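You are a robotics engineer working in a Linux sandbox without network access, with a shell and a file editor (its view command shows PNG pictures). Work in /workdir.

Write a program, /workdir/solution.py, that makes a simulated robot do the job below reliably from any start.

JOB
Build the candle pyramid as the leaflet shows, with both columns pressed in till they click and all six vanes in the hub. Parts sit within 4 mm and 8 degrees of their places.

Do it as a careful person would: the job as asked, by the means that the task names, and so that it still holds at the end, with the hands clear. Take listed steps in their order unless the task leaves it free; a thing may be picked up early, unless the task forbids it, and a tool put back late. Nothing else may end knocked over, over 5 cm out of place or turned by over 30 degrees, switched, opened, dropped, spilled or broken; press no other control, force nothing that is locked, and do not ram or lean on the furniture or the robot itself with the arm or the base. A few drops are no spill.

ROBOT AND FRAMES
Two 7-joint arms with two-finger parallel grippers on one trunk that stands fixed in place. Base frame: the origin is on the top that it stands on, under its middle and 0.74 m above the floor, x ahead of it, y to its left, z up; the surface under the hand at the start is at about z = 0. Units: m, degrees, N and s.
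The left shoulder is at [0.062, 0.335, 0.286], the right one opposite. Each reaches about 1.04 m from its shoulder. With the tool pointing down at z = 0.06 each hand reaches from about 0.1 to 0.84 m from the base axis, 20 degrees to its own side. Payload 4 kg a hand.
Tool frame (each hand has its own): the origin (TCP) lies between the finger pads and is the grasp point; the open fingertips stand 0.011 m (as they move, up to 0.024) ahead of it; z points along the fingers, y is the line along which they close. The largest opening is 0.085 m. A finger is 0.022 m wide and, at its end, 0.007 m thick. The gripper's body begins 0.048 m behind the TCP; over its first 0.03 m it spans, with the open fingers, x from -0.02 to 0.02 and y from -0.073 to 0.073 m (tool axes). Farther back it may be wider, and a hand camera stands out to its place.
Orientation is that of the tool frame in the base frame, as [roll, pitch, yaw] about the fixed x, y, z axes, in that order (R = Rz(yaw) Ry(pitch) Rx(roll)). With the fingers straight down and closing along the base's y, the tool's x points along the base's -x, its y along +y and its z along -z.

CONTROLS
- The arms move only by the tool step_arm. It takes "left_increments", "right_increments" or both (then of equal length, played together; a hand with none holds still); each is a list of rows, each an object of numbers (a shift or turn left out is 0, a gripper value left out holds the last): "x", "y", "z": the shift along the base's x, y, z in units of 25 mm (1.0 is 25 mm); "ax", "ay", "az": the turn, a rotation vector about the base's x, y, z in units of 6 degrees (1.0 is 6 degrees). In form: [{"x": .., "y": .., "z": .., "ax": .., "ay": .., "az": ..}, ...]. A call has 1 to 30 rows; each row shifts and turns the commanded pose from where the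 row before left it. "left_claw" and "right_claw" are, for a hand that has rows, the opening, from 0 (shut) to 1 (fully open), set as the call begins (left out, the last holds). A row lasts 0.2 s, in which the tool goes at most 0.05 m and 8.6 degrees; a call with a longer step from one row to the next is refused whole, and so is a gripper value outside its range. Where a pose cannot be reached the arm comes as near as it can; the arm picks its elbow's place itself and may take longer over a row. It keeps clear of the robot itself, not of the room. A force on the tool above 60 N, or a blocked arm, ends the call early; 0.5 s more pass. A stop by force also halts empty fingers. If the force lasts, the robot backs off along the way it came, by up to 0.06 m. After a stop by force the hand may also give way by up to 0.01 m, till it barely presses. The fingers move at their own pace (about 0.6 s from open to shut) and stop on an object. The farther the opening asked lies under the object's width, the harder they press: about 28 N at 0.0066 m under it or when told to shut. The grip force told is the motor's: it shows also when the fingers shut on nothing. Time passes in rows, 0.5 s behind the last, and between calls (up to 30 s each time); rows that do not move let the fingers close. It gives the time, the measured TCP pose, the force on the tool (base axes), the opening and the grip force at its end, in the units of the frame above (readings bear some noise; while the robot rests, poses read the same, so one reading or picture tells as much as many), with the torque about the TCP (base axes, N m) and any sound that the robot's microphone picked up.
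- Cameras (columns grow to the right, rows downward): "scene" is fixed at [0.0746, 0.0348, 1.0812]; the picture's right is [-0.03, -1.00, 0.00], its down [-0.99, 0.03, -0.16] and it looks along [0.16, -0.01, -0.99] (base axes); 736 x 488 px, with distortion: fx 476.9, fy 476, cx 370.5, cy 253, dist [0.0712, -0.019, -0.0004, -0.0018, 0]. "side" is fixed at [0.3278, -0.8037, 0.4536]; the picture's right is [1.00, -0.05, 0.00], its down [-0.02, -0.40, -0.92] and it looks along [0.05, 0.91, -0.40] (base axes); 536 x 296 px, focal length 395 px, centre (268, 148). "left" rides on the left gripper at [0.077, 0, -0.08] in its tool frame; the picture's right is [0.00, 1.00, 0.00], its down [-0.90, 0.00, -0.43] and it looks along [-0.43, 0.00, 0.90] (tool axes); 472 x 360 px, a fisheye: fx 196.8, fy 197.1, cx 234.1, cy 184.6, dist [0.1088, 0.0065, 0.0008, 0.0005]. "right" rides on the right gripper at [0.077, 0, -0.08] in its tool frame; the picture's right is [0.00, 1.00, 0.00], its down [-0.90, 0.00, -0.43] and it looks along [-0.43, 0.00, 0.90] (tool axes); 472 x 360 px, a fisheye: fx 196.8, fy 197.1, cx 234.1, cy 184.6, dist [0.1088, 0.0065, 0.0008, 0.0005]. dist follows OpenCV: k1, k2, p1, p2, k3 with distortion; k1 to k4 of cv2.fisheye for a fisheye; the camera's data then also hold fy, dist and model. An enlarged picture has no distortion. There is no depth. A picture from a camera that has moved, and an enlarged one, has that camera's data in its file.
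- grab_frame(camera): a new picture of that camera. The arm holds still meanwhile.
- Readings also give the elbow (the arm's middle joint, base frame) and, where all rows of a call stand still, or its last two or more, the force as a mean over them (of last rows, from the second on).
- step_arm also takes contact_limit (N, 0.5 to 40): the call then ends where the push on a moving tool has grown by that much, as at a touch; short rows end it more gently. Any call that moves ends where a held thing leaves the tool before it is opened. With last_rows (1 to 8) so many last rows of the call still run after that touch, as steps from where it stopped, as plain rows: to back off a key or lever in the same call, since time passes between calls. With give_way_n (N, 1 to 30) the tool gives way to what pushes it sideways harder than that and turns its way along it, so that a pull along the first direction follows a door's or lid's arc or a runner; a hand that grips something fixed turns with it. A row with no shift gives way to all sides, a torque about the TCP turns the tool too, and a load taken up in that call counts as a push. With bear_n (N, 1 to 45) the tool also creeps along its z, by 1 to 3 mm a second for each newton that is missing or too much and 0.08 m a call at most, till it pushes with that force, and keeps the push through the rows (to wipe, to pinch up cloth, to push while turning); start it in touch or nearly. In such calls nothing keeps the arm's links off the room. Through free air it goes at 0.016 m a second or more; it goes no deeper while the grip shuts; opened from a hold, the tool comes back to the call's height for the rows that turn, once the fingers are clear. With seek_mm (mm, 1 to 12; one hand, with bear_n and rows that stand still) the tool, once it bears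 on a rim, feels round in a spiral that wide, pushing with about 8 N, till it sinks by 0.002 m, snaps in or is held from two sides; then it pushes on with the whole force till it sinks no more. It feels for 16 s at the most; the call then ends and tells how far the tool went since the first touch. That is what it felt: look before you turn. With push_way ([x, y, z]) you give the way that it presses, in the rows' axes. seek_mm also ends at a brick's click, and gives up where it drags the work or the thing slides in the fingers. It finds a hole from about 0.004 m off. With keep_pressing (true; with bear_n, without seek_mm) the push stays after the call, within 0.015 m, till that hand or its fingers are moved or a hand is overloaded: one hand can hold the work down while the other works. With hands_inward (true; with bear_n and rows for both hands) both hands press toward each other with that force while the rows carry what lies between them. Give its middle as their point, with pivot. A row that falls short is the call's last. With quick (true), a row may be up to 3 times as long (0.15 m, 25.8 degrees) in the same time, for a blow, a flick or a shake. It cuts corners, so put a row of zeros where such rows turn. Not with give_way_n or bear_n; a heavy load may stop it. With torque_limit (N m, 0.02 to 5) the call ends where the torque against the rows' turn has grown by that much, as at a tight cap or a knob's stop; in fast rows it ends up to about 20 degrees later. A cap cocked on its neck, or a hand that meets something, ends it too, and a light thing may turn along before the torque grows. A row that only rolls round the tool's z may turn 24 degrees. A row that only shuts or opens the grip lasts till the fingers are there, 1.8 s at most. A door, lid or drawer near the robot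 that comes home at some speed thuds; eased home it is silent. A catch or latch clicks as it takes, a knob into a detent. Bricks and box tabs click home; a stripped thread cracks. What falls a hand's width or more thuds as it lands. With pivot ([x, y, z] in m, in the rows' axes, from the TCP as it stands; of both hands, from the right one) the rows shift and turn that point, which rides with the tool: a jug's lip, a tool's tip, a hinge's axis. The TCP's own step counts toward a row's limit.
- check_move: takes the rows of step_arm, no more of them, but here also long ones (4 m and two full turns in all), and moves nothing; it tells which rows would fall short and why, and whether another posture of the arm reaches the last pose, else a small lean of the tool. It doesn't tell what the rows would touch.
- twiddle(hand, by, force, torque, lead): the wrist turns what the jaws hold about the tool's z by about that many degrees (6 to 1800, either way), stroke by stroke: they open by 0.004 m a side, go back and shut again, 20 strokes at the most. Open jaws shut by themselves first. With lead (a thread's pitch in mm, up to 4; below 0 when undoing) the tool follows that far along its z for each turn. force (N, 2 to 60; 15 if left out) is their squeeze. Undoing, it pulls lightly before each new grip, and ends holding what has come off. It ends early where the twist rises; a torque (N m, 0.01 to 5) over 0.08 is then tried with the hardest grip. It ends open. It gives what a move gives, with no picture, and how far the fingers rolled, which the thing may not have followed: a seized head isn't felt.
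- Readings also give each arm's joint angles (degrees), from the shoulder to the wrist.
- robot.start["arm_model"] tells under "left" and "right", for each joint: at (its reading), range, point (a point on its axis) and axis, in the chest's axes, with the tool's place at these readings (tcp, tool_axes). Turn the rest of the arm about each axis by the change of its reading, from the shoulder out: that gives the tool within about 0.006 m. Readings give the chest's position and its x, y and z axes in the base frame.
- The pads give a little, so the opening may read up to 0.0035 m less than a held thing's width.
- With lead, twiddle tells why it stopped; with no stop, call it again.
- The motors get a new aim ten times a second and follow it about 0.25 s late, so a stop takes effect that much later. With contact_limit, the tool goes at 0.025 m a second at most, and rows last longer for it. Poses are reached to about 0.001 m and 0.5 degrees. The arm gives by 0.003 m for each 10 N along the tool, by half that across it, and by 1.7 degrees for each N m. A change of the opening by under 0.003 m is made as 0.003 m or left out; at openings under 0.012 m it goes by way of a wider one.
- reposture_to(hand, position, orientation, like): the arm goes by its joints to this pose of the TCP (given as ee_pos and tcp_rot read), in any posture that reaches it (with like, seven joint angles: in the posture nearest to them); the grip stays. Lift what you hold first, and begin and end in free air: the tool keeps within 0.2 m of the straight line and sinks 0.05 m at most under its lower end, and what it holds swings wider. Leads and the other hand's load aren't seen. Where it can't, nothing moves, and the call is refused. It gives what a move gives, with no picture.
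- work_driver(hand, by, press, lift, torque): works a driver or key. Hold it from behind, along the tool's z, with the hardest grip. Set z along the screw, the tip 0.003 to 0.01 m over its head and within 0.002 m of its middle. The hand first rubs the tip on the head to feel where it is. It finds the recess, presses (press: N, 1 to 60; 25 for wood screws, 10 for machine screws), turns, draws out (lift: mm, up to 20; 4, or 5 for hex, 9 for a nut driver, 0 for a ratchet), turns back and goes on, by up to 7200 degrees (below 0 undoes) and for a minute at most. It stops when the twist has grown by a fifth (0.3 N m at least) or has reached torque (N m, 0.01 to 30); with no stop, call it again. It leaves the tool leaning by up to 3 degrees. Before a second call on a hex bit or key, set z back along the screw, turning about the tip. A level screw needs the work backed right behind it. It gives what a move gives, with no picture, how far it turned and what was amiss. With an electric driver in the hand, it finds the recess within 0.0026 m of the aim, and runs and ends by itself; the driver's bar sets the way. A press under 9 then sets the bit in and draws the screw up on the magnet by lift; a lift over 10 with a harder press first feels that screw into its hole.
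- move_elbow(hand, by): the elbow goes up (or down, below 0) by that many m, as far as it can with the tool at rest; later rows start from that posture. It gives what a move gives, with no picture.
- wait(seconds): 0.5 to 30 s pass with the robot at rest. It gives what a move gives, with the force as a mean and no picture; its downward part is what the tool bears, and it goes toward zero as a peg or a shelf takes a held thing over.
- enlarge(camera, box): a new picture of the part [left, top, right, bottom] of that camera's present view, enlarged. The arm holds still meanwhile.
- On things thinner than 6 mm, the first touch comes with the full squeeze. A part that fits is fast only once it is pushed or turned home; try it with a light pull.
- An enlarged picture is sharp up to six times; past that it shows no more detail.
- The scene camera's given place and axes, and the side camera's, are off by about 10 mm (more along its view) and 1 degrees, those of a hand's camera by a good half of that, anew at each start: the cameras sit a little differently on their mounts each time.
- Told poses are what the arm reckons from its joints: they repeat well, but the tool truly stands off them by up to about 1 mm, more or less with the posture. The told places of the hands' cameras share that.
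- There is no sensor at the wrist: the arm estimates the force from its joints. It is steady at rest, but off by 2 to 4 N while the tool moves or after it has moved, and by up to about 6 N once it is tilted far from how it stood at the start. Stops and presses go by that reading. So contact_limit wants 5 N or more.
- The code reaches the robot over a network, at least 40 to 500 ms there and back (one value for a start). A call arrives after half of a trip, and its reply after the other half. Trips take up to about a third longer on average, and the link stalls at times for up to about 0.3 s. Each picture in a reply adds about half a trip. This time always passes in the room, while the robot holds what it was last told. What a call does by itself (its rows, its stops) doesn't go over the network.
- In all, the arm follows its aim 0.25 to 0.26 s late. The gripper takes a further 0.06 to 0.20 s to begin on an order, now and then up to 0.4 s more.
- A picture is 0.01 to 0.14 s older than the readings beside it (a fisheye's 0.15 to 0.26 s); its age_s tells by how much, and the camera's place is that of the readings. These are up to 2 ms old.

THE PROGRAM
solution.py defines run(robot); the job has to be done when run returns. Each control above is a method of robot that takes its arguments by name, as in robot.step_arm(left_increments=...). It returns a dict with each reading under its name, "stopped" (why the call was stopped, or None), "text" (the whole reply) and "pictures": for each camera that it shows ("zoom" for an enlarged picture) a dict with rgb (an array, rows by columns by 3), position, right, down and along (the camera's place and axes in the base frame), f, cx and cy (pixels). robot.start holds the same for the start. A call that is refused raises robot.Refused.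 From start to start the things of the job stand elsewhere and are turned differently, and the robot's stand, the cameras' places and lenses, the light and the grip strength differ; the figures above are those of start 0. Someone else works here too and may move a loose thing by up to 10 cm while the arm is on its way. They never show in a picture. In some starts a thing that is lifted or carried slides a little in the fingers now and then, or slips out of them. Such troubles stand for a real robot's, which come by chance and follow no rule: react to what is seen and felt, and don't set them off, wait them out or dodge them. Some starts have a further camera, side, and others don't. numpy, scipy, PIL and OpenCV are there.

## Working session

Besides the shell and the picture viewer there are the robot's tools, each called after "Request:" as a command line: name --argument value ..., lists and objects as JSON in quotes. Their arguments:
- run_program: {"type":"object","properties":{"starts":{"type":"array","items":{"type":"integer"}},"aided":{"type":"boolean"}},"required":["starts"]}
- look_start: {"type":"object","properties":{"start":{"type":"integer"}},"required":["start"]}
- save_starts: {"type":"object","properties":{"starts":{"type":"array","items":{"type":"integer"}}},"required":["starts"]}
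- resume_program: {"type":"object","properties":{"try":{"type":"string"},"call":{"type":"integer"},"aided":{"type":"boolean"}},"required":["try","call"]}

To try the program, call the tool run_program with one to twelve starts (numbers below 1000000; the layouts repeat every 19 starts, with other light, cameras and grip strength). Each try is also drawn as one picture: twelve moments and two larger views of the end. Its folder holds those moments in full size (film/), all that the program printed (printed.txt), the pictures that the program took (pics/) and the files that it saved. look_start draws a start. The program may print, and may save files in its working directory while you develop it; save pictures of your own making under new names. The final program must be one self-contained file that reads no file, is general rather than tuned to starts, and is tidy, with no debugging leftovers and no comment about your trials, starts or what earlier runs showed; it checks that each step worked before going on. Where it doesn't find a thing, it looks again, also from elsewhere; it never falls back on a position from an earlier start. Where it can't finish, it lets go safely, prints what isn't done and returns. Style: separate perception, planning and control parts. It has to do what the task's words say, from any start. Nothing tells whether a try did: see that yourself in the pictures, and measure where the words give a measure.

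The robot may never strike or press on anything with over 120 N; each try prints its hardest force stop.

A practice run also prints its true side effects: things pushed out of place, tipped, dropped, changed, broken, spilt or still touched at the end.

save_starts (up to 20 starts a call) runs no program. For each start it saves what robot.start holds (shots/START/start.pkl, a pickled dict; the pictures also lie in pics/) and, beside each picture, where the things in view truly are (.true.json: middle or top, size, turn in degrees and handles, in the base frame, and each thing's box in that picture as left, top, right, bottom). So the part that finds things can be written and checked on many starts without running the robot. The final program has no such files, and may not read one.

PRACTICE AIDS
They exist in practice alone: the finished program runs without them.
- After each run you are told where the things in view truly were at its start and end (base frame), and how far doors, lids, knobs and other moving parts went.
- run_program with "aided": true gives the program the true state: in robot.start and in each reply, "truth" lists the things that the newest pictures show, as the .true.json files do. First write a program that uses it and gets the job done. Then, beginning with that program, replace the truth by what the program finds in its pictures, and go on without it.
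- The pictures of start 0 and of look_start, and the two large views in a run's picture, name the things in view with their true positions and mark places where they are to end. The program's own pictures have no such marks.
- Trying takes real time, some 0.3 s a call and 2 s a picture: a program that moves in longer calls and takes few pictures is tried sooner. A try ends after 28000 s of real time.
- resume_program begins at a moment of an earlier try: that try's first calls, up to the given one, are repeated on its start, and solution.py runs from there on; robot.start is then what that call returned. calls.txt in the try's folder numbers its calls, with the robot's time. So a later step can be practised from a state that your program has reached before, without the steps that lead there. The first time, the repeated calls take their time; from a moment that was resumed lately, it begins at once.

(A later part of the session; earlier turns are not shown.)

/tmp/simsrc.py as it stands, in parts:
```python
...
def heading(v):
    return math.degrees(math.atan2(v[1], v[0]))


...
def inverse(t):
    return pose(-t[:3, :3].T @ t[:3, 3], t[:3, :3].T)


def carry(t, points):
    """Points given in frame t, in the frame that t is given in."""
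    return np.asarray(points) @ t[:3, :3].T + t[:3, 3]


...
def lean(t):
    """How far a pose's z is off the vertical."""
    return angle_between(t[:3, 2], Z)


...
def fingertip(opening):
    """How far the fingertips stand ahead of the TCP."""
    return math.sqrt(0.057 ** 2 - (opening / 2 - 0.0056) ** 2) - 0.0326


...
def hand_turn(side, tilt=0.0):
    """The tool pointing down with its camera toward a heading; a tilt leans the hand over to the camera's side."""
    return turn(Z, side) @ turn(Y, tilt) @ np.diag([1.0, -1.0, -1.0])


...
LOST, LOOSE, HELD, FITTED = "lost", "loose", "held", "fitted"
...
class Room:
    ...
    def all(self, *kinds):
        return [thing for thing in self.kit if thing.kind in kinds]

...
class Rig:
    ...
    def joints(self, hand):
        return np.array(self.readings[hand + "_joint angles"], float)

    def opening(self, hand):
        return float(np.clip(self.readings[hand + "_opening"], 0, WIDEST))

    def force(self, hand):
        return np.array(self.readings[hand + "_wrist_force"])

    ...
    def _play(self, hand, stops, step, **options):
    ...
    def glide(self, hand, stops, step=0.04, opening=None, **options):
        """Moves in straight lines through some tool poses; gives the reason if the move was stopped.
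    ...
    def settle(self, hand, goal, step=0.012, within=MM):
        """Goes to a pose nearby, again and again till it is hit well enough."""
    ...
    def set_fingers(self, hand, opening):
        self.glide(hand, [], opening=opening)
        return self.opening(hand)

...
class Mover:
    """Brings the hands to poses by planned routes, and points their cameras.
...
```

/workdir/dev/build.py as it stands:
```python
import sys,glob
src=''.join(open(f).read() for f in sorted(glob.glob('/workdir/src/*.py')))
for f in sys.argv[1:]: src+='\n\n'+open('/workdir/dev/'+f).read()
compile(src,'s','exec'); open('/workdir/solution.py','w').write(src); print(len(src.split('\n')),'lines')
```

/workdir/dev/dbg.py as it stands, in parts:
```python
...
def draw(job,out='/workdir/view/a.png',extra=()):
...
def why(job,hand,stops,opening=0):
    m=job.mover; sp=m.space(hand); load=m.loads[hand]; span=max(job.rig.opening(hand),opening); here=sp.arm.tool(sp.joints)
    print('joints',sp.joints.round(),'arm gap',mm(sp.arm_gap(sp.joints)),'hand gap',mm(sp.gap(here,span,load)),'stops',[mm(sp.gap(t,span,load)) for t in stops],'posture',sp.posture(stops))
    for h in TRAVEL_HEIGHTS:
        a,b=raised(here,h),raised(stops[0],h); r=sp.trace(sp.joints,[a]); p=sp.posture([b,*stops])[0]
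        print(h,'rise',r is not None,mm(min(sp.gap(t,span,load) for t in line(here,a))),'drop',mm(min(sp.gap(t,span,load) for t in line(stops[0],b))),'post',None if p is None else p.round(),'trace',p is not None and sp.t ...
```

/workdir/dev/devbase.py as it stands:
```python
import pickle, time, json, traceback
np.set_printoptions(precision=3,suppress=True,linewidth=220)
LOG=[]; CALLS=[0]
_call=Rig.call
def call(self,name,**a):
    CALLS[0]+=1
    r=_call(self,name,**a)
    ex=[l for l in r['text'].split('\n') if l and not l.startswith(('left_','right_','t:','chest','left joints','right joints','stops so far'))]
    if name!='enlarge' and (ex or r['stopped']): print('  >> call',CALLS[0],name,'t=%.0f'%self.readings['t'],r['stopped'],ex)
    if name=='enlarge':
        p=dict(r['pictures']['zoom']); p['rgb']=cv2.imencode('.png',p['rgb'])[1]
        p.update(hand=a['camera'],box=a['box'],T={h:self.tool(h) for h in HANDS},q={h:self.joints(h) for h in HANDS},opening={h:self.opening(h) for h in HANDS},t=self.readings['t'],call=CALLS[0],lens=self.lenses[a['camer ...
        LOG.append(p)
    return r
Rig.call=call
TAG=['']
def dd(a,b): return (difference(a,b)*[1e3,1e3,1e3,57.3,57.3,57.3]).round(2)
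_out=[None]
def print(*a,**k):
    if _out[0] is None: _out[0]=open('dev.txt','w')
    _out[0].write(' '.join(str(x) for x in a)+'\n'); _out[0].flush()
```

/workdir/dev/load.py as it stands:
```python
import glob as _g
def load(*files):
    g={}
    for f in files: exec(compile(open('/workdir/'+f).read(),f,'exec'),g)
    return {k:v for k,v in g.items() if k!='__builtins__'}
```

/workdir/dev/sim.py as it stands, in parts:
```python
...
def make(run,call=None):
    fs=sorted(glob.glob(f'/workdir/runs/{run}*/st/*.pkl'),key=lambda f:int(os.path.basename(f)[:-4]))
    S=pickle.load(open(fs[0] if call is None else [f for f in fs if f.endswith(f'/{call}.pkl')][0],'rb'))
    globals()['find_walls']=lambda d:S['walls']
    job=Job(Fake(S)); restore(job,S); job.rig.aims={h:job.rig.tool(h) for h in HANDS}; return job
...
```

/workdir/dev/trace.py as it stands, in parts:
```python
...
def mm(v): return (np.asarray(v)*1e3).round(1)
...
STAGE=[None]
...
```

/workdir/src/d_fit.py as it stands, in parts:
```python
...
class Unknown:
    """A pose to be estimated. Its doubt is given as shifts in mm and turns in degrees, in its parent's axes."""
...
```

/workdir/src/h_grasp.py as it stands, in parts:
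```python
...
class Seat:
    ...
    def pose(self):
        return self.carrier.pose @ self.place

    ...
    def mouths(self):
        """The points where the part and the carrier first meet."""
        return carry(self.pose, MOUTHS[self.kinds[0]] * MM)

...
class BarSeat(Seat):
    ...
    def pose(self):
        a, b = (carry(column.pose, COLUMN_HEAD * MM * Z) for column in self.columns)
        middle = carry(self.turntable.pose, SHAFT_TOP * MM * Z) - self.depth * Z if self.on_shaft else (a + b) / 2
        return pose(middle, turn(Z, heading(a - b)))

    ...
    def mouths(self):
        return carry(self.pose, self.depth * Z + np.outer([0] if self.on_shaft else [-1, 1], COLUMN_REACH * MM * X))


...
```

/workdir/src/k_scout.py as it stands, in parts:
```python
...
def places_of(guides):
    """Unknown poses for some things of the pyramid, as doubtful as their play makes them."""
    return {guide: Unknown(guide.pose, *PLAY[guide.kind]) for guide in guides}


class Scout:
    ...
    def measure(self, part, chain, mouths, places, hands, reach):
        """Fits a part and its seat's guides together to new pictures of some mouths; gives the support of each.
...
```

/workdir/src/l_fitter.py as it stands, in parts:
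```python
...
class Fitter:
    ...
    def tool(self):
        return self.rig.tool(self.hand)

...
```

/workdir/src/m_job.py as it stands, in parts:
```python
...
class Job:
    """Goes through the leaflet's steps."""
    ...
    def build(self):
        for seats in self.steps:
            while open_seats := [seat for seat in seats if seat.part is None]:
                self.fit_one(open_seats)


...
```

View /workdir/start0/pics/000_scene.png

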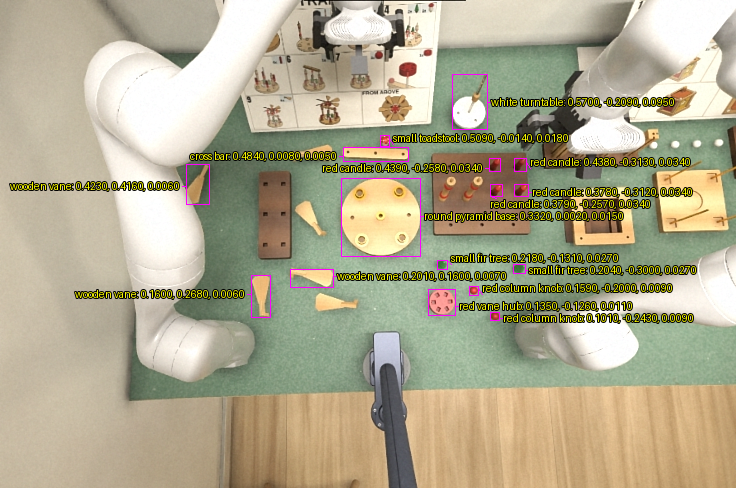

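```bash
cd /workdir/dev && cat dbg.py d1.py ed.py show.py; cat ../runs/014_start0/calls.txt | tail -18 | cut -c1-260
```

```text
"""drawing and route diagnosis for sim"""
def draw(job,out='/workdir/view/a.png',extra=()):
    ims=[]
    pts=[(np.vstack([p for p,_ in job.room.clouds()]),(120,120,120))]
    for ax,(i,j,sx,sy,ox,oy) in {'top':(1,0,-1,-1,450,520),'back':(1,2,-1,-1,450,520)}.items():
        im=np.full((600,900,3),255,np.uint8); S=600
        P=lambda p:(int(ox+sx*S*p[i]),int(oy+sy*S*p[j]))
        for q,c in pts:
            for p in q[::2]: cv2.circle(im,P(p),0,c,-1)
        for h,c in zip(HANDS,((200,0,0),(0,0,200))):
            for b,r in zip(job.rig.arms[h].balls(job.rig.joints(h)),Arm.GIRTHS): cv2.circle(im,P(b),int(r*S),c,1)
            for p in carry(job.rig.tool(h),gripper_shape(job.rig.opening(h)).skin): cv2.circle(im,P(p),0,c,-1)
        for T_ in extra:
            for p in carry(T_,gripper_shape(.02).skin): cv2.circle(im,P(p),0,(0,160,0),-1)
        ims.append(im)
    cv2.imwrite(out,np.hstack(ims))
def why(job,hand,stops,opening=0):
    m=job.mover; sp=m.space(hand); load=m.loads[hand]; span=max(job.rig.opening(hand),opening); here=sp.arm.tool(sp.joints)
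    print('joints',sp.joints.round(),'arm gap',mm(sp.arm_gap(sp.joints)),'hand gap',mm(sp.gap(here,span,load)),'stops',[mm(sp.gap(t,span,load)) for t in stops],'posture',sp.posture(stops))
    for h in TRAVEL_HEIGHTS:
        a,b=raised(here,h),raised(stops[0],h); r=sp.trace(sp.joints,[a]); p=sp.posture([b,*stops])[0]
        print(h,'rise',r is not None,mm(min(sp.gap(t,span,load) for t in line(here,a))),'drop',mm(min(sp.gap(t,span,load) for t in line(stops[0],b))),'post',None if p is None else p.round(),'trace',p is not None and sp.trace(p,stops) is not None,'swing',r is not None and p is not None and bool(sp._swing(r[-1],p,span,load)))
from sim import *; import sim; exec(open('dbg.py').read())
job=make('012_start0',479)
_tr=Mover._try_route
def tr(s,hand,stops,opening=0.):
    r=_tr(s,hand,stops,opening)
    if not r: why(job,hand,stops,opening); draw(job,extra=stops); sys.exit()
    return r
Mover._try_route=tr
job.build()
def sub(f,a,b):
    f='/workdir/'+f; s=open(f).read(); assert s.count(a)==1,(f,s.count(a),a); open(f,'w').write(s.replace(a,b))
def cut(f,a,b,new):
    """replace from the start of a up to (not including) b"""
    f='/workdir/'+f; s=open(f).read(); i=s.index(a); j=s.index(b,i) if b else len(s); open(f,'w').write(s[:i]+new+s[j:])
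"""show.py RUN i j k ...: logged pictures with the fitted shapes drawn in"""
from lg import *
def getpic(run,i):
    p=pickle.load(open(glob.glob(f'/workdir/runs/{run}*/lg/{i}.pkl')[0],'rb')); p['rgb']=cv2.imdecode(p['rgb'],1); return topic(p)
def drawn(P,scale=1.3,shown=None):
    p=P.rec; shown=shown or p.get('shown',[]); al=[(SHAPES[k],T) for k,T in shown+p.get('others',[])]
    ss=[Sighting(P,SHAPES[k],[T],[b for b in al if b[1] is not T]) for k,T in shown]
    if ss: fit(ss,[P.wobble],0,(3,2.5))
    im=overlay(P,ss,scale); cv2.putText(im,' '.join('%s %.2f(%d)'%(s.shape.name[:3],s.support,len(s.points)) for s in ss),(4,16),0,.5,(0,255,255),1); return im
if __name__=='__main__':
    ims=[drawn(getpic(sys.argv[1],i)) for i in sys.argv[2:]]; mont(ims,min(3,len(ims)),'/workdir/view/a.png')
606 977.0 s step_arm
607 977.1 s enlarge
608 977.3 s enlarge
609 986.8 s step_arm
610 991.0 s step_arm
611 996.2 s step_arm
612 997.3 s step_arm
613 997.4 s enlarge
614 998.6 s step_arm
615 1001.4 s step_arm
616 1003.0 s step_arm
617 1004.3 s step_arm
618 1006.5 s step_arm
619 1008.3 s step_arm
620 1011.0 s step_arm
621 1013.7 s step_arm
622 1016.4 s step_arm
623 1019.1 s step_arm
```

```bash
cd /workdir/dev && cat > d1.py <<'E'
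from sim import *; import sim; exec(open('dbg.py').read())
job=make(*sys.argv[1:3])
_tr=Mover._try_route
def tr(s,hand,stops,opening=0.):
    t=time.process_time(); r=_tr(s,hand,stops,opening); print(' route',hand,r,'%.1f s'%(time.process_time()-t),s.rig.joints(hand).round())
    if not r and s.loads[hand] is not None: why(job,hand,stops,opening); draw(job,extra=stops); sys.exit()
    return r
Mover._try_route=tr
job.build()
E
python3 d1.py 014_start0 608; python3 -c "
import pickle;S=pickle.load(open('/workdir/runs/014_start0/st/608.pkl','rb'));print(S['readings']['arm_model']['left']['range'])"
```

```text
PLAN t977 c608 knob [ 100.9 -243.9    8.4] lean 0 left Seat cost 32/127 tilt 30 side -115 cpu 4
 route left False 1.3 s [  2.  18. -21. 114. -30.  55. 115.]
 route right True 0.1 s [-35.  19.   4.  74.  -1.  87. -22.]
 park right True t982 c609
 route left False 1.3 s [  2.  18. -21. 114. -30.  55. 115.]
 route left True 0.1 s [ -5.   6. -11.  90.   1.  84. 112.]
 park left True t984 c610
 route left True 0.2 s [ 55.  43. -27. 111. -13.   7.  55.]
 route left False 0.1 s [ 59.  45. -25. 107. -13.   8.  54.]
joints [ 59.  45. -25. 107. -13.   8.  54.] arm gap 50.0 hand gap 3.9 stops [np.float64(30.0), np.float64(30.0), np.float64(0.4)] posture (array([ 40.42 ,  11.836,   0.   , 111.573, -35.361,  40.488,  72.682]), np.float64(3.3084007750026494))
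0.13 rise True -23.3 drop 30.0 post [ 40.  12.   0. 112. -35.  40.  73.] trace True swing False
0.19 rise True -34.0 drop 30.0 post [ 40.  12.   0. 112. -35.  40.  73.] trace True swing False
0.25 rise True -34.1 drop 30.0 post [ 40.  12.   0. 112. -35.  40.  73.] trace True swing False
0.31 rise True -34.1 drop 30.0 post [ 40.   8.   0. 105. -30.  49.  65.] trace True swing False
0.37 rise True -34.1 drop 30.0 post [ 40.   6.  -0.  97. -26.  59.  59.] trace True swing False
0.43 rise True -34.1 drop 30.0 post [ 40.   5.  -0.  87. -24.  68.  54.] trace True swing False
[[-175.0, 175.0], [-126.0, 126.0], [-175.0, 175.0], [2.0, 145.0], [-175.0, 175.0], [-117.0, 117.0], [-175.0, 175.0]]
```

```bash
cd /workdir && ls runs/002_start1 runs/002_start1/pics runs/003_start0/pics pics view | head -80; ls runs/014_start0; cat runs/014_start0/printed.txt | head
```

```text
pics:

runs/002_start1:
pics

runs/002_start1/pics:
000_left.json
000_left.png
000_right.json
000_right.png
000_scene.json
000_scene.png
000_side.json
000_side.png

runs/003_start0/pics:
000_left.json
000_left.png
000_right.json
000_right.png
000_scene.json
000_scene.png
000_side.json
000_side.png
002_left.json
002_left.png
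003_zoom.json
003_zoom.png
004_zoom.json
004_zoom.png
005_zoom.json
005_zoom.png
006_zoom.json
006_zoom.png
007_zoom.json
007_zoom.png
008_zoom.json
008_zoom.png

view:
a.png
b.png
m1.png
m2.png
m3.png
calls.txt
dev.txt
film
film.png
lg
pics
printed.txt
solution.py
st
```

```bash
cd /workdir && python3 -c "
import cv2,numpy as np
ims=[cv2.imread(f'runs/003_start0/pics/00{i}_zoom.png') for i in (3,4,5,6,7,8)]
print([i.shape for i in ims])
ims=[cv2.resize(i,(472,360)) for i in ims]
cv2.imwrite('view/a.png',np.vstack([np.hstack(ims[:3]),np.hstack(ims[3:])]))"
```

```text
[(472, 472, 3), (472, 472, 3), (472, 472, 3), (472, 472, 3), (472, 472, 3), (486, 736, 3)]
```

View /workdir/view/a.png

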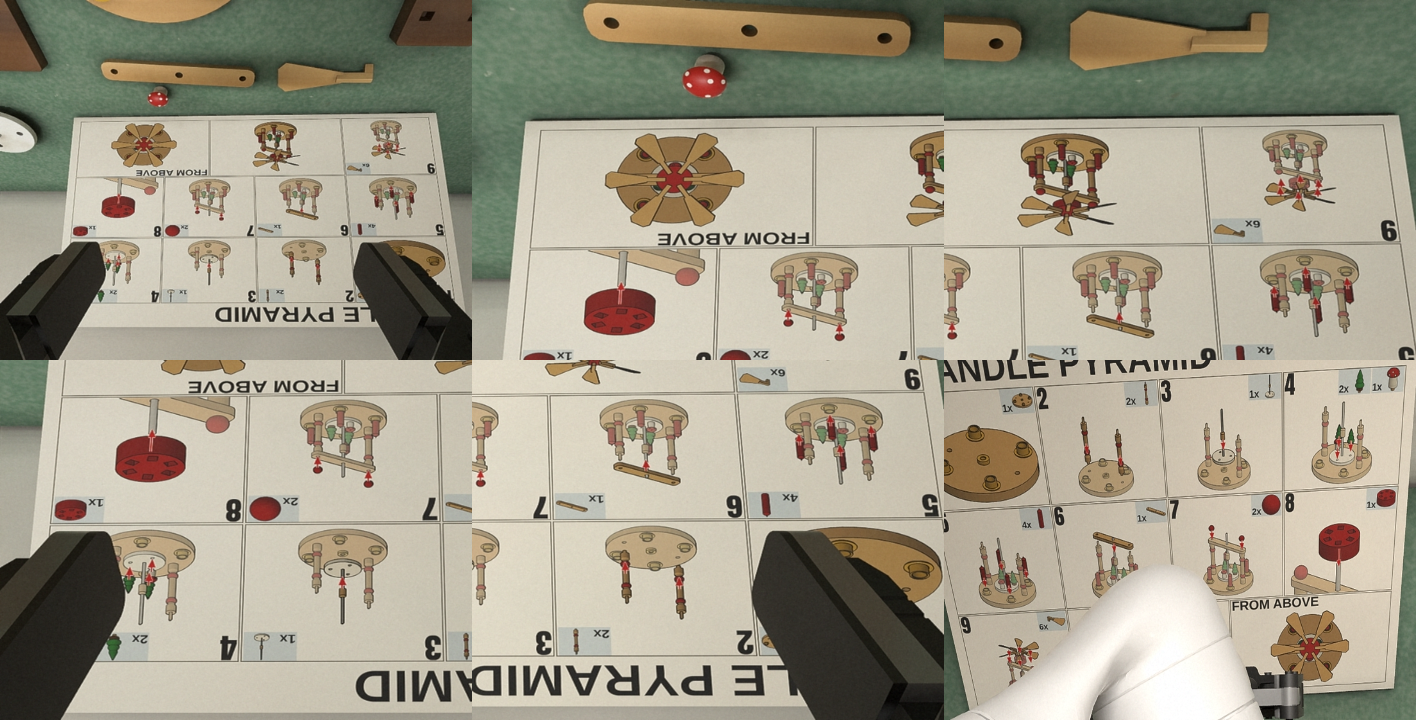

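```bash
cd /workdir && python3 -c "
import cv2,numpy as np
a=cv2.imread('runs/003_start0/pics/004_zoom.png')[320:472,60:260][::-1,::-1]
b=cv2.imread('runs/003_start0/pics/005_zoom.png')[160:312,50:250][::-1,::-1]
cv2.imwrite('view/a.png',cv2.resize(np.hstack([a,b]),None,fx=3,fy=3,interpolation=cv2.INTER_CUBIC))"
```

```text
(no output)
```

View /workdir/view/a.png

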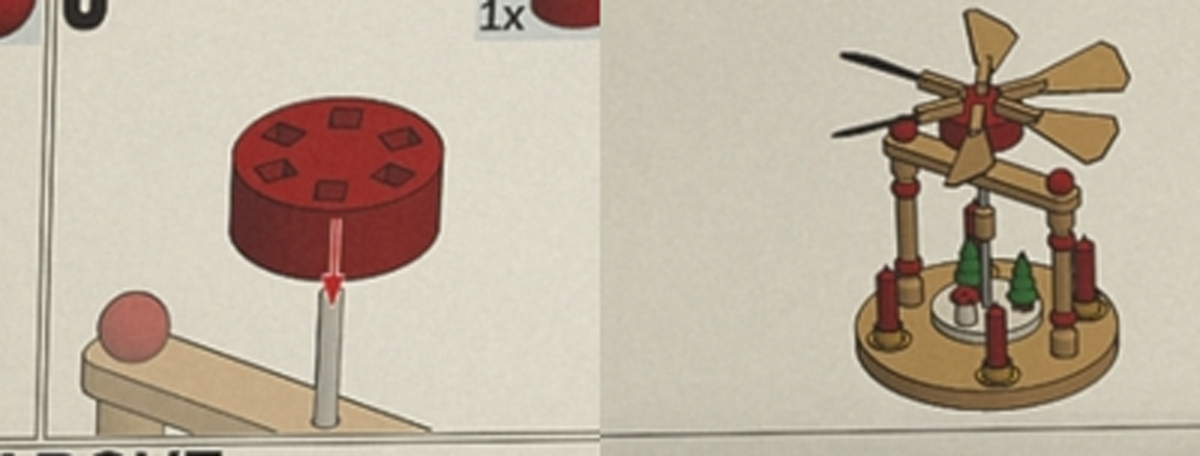

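```bash
cd /workdir/dev && cat > x1.py <<'E'
def run(robot):
    job=Job(robot); rig=job.rig; h='left'
    knob=[k for k in job.room.all('knob') if k.state==FITTED][0]; seat=[s for s in job.steps[5] if s.part is knob][0]; STAGE[0]=seat
    rig.set_fingers(h,0); print('opening',rig.opening(h))
    top=carry(knob.pose,0.017*Z); side=heading(rig.tool(h)[:3,0])
    at=lambda z:pose(top+(z+fingertip(0))*Z,hand_turn(side))
    rig.glide(h,[at(.04)],.01); rig.settle(h,at(.003),.004)
    for z in (0,-.001,-.002,-.003,-.004,-.006,-.008,-.010,-.012):
        rig._play(h,[at(z)],.0012); print(z,mm(rig.tool(h)[:3,3]-at(0)[:3,3]),rig.force(h))
    rig.glide(h,[at(.03)],.005)
    place=Unknown(knob.pose,1.5,(3,3,4)); job.scout.measure(knob,[place],seat.mouths(),places_of(seat.guides),['left','right'],.003)
E
echo "014_start0 608" > resume.txt; cd ..; python3 dev/build.py devbase.py x1.py trace.py
```

```text
2460 lines
```

Request:
resume_program --try "014_start0" --call 608

```text
start 0: the program ran to its end; ended at 1002 s after 15 calls; force stops 0; side effects: none; picture: runs/015_start0/film.png
truly, at the start (base frame, m): round pyramid base middle [0.332, 0.002, 0.015], turned -89.0 degrees; red column knob middle [0.159, -0.2, 0.009], turned 133.0 degrees; red column knob middle [0.101, -0.243, 0.009], turned 70.0 degrees; white turntable middle [0.57, -0.209, 0.095], turned -176.0 degrees; small toadstool middle [0.509, -0.014, 0.018], turned -162.0 degrees; small fir tree middle [0.218, -0.131, 0.027], turned -27.0 degrees; small fir tree middle [0.204, -0.3, 0.027], turned -117.0 degrees; red candle middle [0.379, -0.257, 0.034], turned -91.0 degrees; red candle middle [0.378, -0.312, 0.034], turned -91.0 degrees; red candle middle [0.439, -0.258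, 0.034], turned -91.0 degrees; red candle middle [0.438, -0.313, 0.034], turned -91.0 degrees; cross bar middle [0.484, 0.008, 0.005], turned -94.0 degrees; red vane hub middle [0.135, -0.126, 0.011], turned 92.0 degrees; wooden vane middle [0.423, 0.416, 0.006], turned 151.0 degrees; wooden vane middle [0.16, 0.268, 0.006], turned 5.0 degrees; wooden vane middle [0.201, 0.16, 0.007], turned -102.0 degrees
truly, at the end (base frame, m): round pyramid base middle [0.332, 0.003, 0.015], turned -89.0 degrees; red column knob middle [0.331, 0.067, 0.16], turned 130.0 degrees; red column knob middle [0.101, -0.243, 0.009], turned 70.0 degrees; white turntable middle [0.332, 0.003, 0.099], turned -147.0 degrees; small toadstool middle [0.321, -0.019, 0.044], turned 164.0 degrees; small fir tree middle [0.357, 0.004, 0.053], turned -5.0 degrees; small fir tree middle [0.319, 0.024, 0.053], turned -32.0 degrees; red candle middle [0.279, -0.043, 0.047], turned -161.0 degrees; red candle middle [0.384, 0.049, 0.046], turned -61.0 degrees; red candle middle [0.278, 0.047, 0.046], turned 23.0 degrees; red candle middle [0.387, -0.041, 0.048], turned -65.0 degrees; cross bar middle [0.332, 0.004, 0.146], turned -89.0 degrees; red vane hub middle [0.135, -0.126, 0.011], turned 92.0 degrees; wooden vane middle [0.423, 0.416, 0.006], turned 151.0 degrees; wooden vane middle [0.16, 0.268, 0.006], turned 5.0 degrees; wooden vane middle [0.201, 0.16, 0.007], turned -102.0 degrees
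```

```bash
cd /workdir; cat runs/015_start0/dev.txt
```

```text
opening 0.0
0 [0.4 0.1 0.4] [-1.5  2.3 -0.4]
-0.001 [ 0.4 -0.1 -0.4] [-1.3  1.6 -0.6]
-0.002 [ 0.6 -0.3 -0.7] [-0.9  1.3  1.7]
-0.003 [ 0.7 -0.5 -0.8] [-1.2  1.9  4.1]
-0.004 [ 0.5 -0.6 -0.8] [-1.   2.7  6.5]
-0.006 [ 0.8 -0.3 -1. ] [-1.5  1.9 10.4]
-0.008 [ 1.1 -0.9 -2.2] [-1.4  1.8 12.6]
-0.01 [ 1.4 -1.  -3.4] [-1.1  2.6 12.7]
-0.012 [ 1.5 -1.1 -3.9] [-2.   3.6 16.9]
 meas lr sup 0.82 0.66 part [-0.4 -0.7 -2.5  0.8  0.4  0.1] guide [-0.4 -0.5  0.2  0.1 -0.   0. ] off [ 0.4 -0.9  0.1] 1.4 pic 0
END real 36 cpu 1 calls 623
```

```bash
cd /workdir/dev; python3 - <<'E'
from sim import *
for run,c in (('012_start0',479),('014_start0',573),('014_start0',608)):
    job=make(run,c); b=job.room.all('base')[0]; print('base',mm(b.pose[:3,3]),heading(b.pose[:3,0]))
    for t in job.room.all('column','bar','turntable','knob'):
        L=inverse(b.pose)@t.pose; print(' ',t.kind,t.state,mm(L[:3,3]),'top',mm(carry(L,.1465*Z)) if t.kind in('column','turntable') else '','lean %.2f'%lean(L))
E
cat tools.py | head -80; cat lg.py
```

```text
base [331.7   1.2   0.8] 91.12071086778434
  turntable fitted [-0.2 -2.2  3.6] top [ -0.1  -1.1 150.1] lean 0.42
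  bar loose [   3.9 -152.6   -0.4] top  lean 0.16
  column fitted [-64.1  -0.3   9.1] top [-62.2   1.4 155.5] lean 0.96
  column fitted [63.9 -0.  13.4] top [ 64.9   1.  159.9] lean 0.55
  knob loose [-198.3  176.7   -1.1] top  lean 0.16
  knob loose [-240.6  235.6   -1.3] top  lean 0.16
base [331.7   1.2   0.8] 91.12071086778434
  turntable fitted [ 0.4 -0.4  2.6] top [  0.5   0.5 149.1] lean 0.32
  bar fitted [  1.2   0.8 140.4] top  lean 1.20
  column fitted [-62.8   0.5  13. ] top [-61.2   2.2 159.5] lean 0.93
  column fitted [65.1  0.3 14. ] top [ 67.    1.2 160.5] lean 0.84
  knob loose [-198.3  176.7   -1.1] top  lean 0.16
  knob loose [-240.6  235.6   -1.3] top  lean 0.16
base [331.7   1.2   0.8] 91.12071086778434
  turntable fitted [ 0.4 -0.4  2.6] top [  0.5   0.5 149.1] lean 0.32
  bar fitted [  1.2   0.8 140.4] top  lean 1.20
  column fitted [-62.8   0.5  13. ] top [-61.2   2.2 159.5] lean 0.93
  column fitted [65.3  0.3 14.4] top [ 67.6   1.3 160.9] lean 0.98
  knob fitted [ 66.8   0.8 153.7] top  lean 0.37
  knob loose [-240.6  235.6   -1.3] top  lean 0.16
import pickle,sys,os,time
sys.path.insert(0,'/workdir/dev')
from mont import mont
np.set_printoptions(precision=3,suppress=True,linewidth=200)
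MOUNT=pose([0.077,0,-0.08],turn(Y,-25.5)@np.array([[0,-1,0],[1,0,0],[0,0,1.]]))
def camT(p):
    R=np.stack([p['right'],p['down'],p['along']],1); U,_,V=np.linalg.svd(R); return pose(p['position'],U@V)
def dd(a,b): return difference(a,b)*[1e3,1e3,1e3,57.3,57.3,57.3]
def overlay(pic,ss,scale=1,flip=False):
    im=cv2.resize(pic.rgb[:,:,::-1].copy(),None,fx=scale,fy=scale,interpolation=cv2.INTER_CUBIC)
    for s in ss:
        if s.picture is not pic or not len(s.points): continue
        px=pic.pixels(carry(through(s.chain),s.points))
        try: ok=(np.abs(s.errors()[0])<1.2)&(s.weights>0.2)
        except Exception: ok=np.ones(len(px),bool)
        for (u,v),o in zip(px,ok): cv2.circle(im,(int(((u+.5)*scale-.5)*16),int(((v+.5)*scale-.5)*16)),14,(255,80,0) if o else (255,0,255),-1,cv2.LINE_AA,4)
    return im[::-1,::-1].copy() if flip else im
def refine(make,params,free,ss,unknowns,its=4,rounds=(4,3,2.5),verbose=True):
    """dev: fit shape parameters (mm or degrees) together with the unknown poses"""
    for it in range(its):
        sh=make(**params)
        mine=[s for s in ss if s.shape.name==sh.name]
        for s in mine: s.shape=sh
        fit(ss,unknowns,0,rounds)
        alt=[make(**{**params,k:params[k]+0.05}) for k in free]
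        col={id(u):slice(6*k,6*k+6) for k,u in enumerate(unknowns)}; n=6*len(unknowns)
        H=np.zeros((n+len(free),)*2); g=np.zeros(n+len(free))
        for u in unknowns:
            a=col[id(u)]; I=u.weight.T@u.weight; H[a,a]+=I; g[a]+=I@difference(u.prior,u.value)
        H[n:,n:]+=np.eye(len(free))*1.0
        for s in ss:
            if not len(s.points): continue
            s.match(rounds[0])
            e,D=s.errors(); J=np.zeros((len(e),len(g)))
            for u,d in D:
                if id(u) in col: J[:,col[id(u)]]+=d
            if s in mine:
                T=through(s.chain); p0=s.picture.pixels(carry(T,s.points))
                for k,a in enumerate(alt):
                    if not hasattr(a,'tree'): a.tree=cKDTree(np.hstack([a.points,0.003*a.outward,0.01*a.owner[:,None]]))
                    j=a.tree.query(np.hstack([s.points,0.003*sh.outward[s.index],0.01*sh.owner[s.index,None]]))[1]
                    d=a.points[j]-s.points; t=a.tangents[j]; d-=t*(d*t).sum(1)[:,None]
                    J[:,n+k]=np.clip(((s.picture.pixels(carry(T,s.points+d))-p0)*s.normals).sum(1)/0.05,-12,12)
            w=s.weights/(1+(e/(0.4*rounds[0]))**2)**2*50/(len(e)+50)/0.3
            H+=J.T@(w[:,None]*J); g+=J.T@(w*e)
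        C=np.linalg.inv(H); st=-C@g
        for u in unknowns: u.value=nudged(u.value,st[col[id(u)]])
        for k,f in enumerate(free): params[f]+=float(np.clip(st[n+k],-1.5,1.5))
    sh=make(**params)
    for s in mine: s.shape=sh
    sup=fit(ss,unknowns,0,rounds)
    if verbose: print(sh.name,'support %.2f'%sup,' '.join(f'{f}={params[f]:.2f}({math.sqrt(C[n+k,n+k]):.2f})' for k,f in enumerate(free)))
    return sh
MERR={'left':[0.25,-1.28,3.2,-0.25,0.09,-0.2],'right':[3.07,-0.2,-2.8,0.36,0.05,-0.21]}
OFF={'left':[0.39,-0.79,-0.54],'right':[-0.47,0.35,0]}
def mount0(h): return nudged(MOUNT,np.array(MERR[h])/[1e3,1e3,1e3,57.3,57.3,57.3])
def pic0(p,w=None):
    h=p['hand']; return Picture(p,[inverse(mount0(h))]+([w] if w else [])+[inverse(p['T'][h]),pose(np.array(OFF[h])*1e-3)])
def ortho(pic,T,xr,yr,res,grid=5,lab=2):
    """resample the picture on the plane z=0 of T; ranges in mm"""
    xs=np.arange(xr[0],xr[1],res); ys=np.arange(yr[1],yr[0],-res)
    G=np.stack([*np.meshgrid(xs,ys),np.zeros((len(ys),len(xs)))],-1)*1e-3
    px=pic.project(carry(T,G.reshape(-1,3))).reshape(len(ys),len(xs),2).astype(np.float32)
    im=cv2.remap(pic.rgb[:,:,::-1].copy(),px[...,0],px[...,1],cv2.INTER_CUBIC); ov=im.copy()
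    for x in np.arange(math.ceil(xr[0]/grid)*grid,xr[1],grid):
        u=int(round((x-xr[0])/res)); cv2.line(ov,(u,0),(u,len(ys)),(255,255,0),1)
    for y in np.arange(math.ceil(yr[0]/grid)*grid,yr[1],grid):
        v=int(round((yr[1]-y)/res)); cv2.line(ov,(0,v),(len(xs),v),(255,255,0),1)
    im=cv2.addWeighted(im,0.75,ov,0.25,0)
    for x in np.arange(math.ceil(xr[0]/grid/lab)*grid*lab,xr[1],grid*lab): cv2.putText(im,'%g'%x,(int((x-xr[0])/res)-8,len(ys)-3),0,0.4,(255,0,0),1)
    for y in np.arange(math.ceil(yr[0]/grid/lab)*grid*lab,yr[1],grid*lab): cv2.putText(im,'%g'%y,(1,int((yr[1]-y)/res)+4),0,0.4,(255,0,0),1)
    return im
def facing(pic,P):
    d=pic.camera[:3,3]-P; d[2]=0; d=unit(d); return pose(P,np.stack([np.cross(Z,d),Z,d],1))
def hcat(ims,out):
    h=max(i.shape[0] for i in ims); cv2.imwrite(out,np.hstack([np.pad(i,((0,h-i.shape[0]),(0,4),(0,0))) for i in ims]))
import inspect
def defaults(f): return {k:float(v.default) for k,v in inspect.signature(f).parameters.items()}
import pickle,sys,glob
from load import load
globals().update(load(*sorted(f[9:] for f in glob.glob('/workdir/src/*.py')),'dev/tools.py'))
def getlog(run):
    D=pickle.load(open(f'/workdir/runs/{run}/log.pkl','rb'))
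    for p in D[0]: p['rgb']=cv2.imdecode(p['rgb'],1)
    return D
ARMS={}
def topic(p,lens=None,shift=.25,twist=.04):
    if not ARMS:
        st=pickle.load(open('/workdir/shots/0/start.pkl','rb')); ARMS.update({h:Arm(st['arm_model'][h],np.array(st['chest position'])) for h in HANDS})
    class R:
        arms=ARMS; tool=lambda s,h:p['T'][h]; joints=lambda s,h:p['q'][h]; opening=lambda s,h:p['opening'][h]
    P=Picture(p,[Unknown(np.eye(4),shift,twist),p['lens'] if lens is None else lens,inverse(p['T'][p['hand']])],p['hand'],Rig.cover(R(),p['hand'])); P.rec=p; P.rgb=p['rgb']; return P
import json
RUNS={2:'010_start2',**{k:f'011_start{k}' for k in (5,6,8,10,11,16,18)}}
NAMES={'base':'base','knob':'knob','turntable':'turntable','toadstool':'toadstool','tree':'tree','candle':'candle','bar':'bar','hub':'hub','wooden vane':'vane'}
def truth(k):
    out=[]
    for f in glob.glob(f'/workdir/shots/{k%19}/pics/*.true.json'):
        for t in json.load(open(f))['things']:
            kind=[v for n,v in NAMES.items() if n in t['name']][0]
            if not any(norm(np.array(t['centre'])-o[1])<.002 for o in out): out.append((kind,np.array(t['centre']),t['yaw'],t['tilt']))
    return out
```

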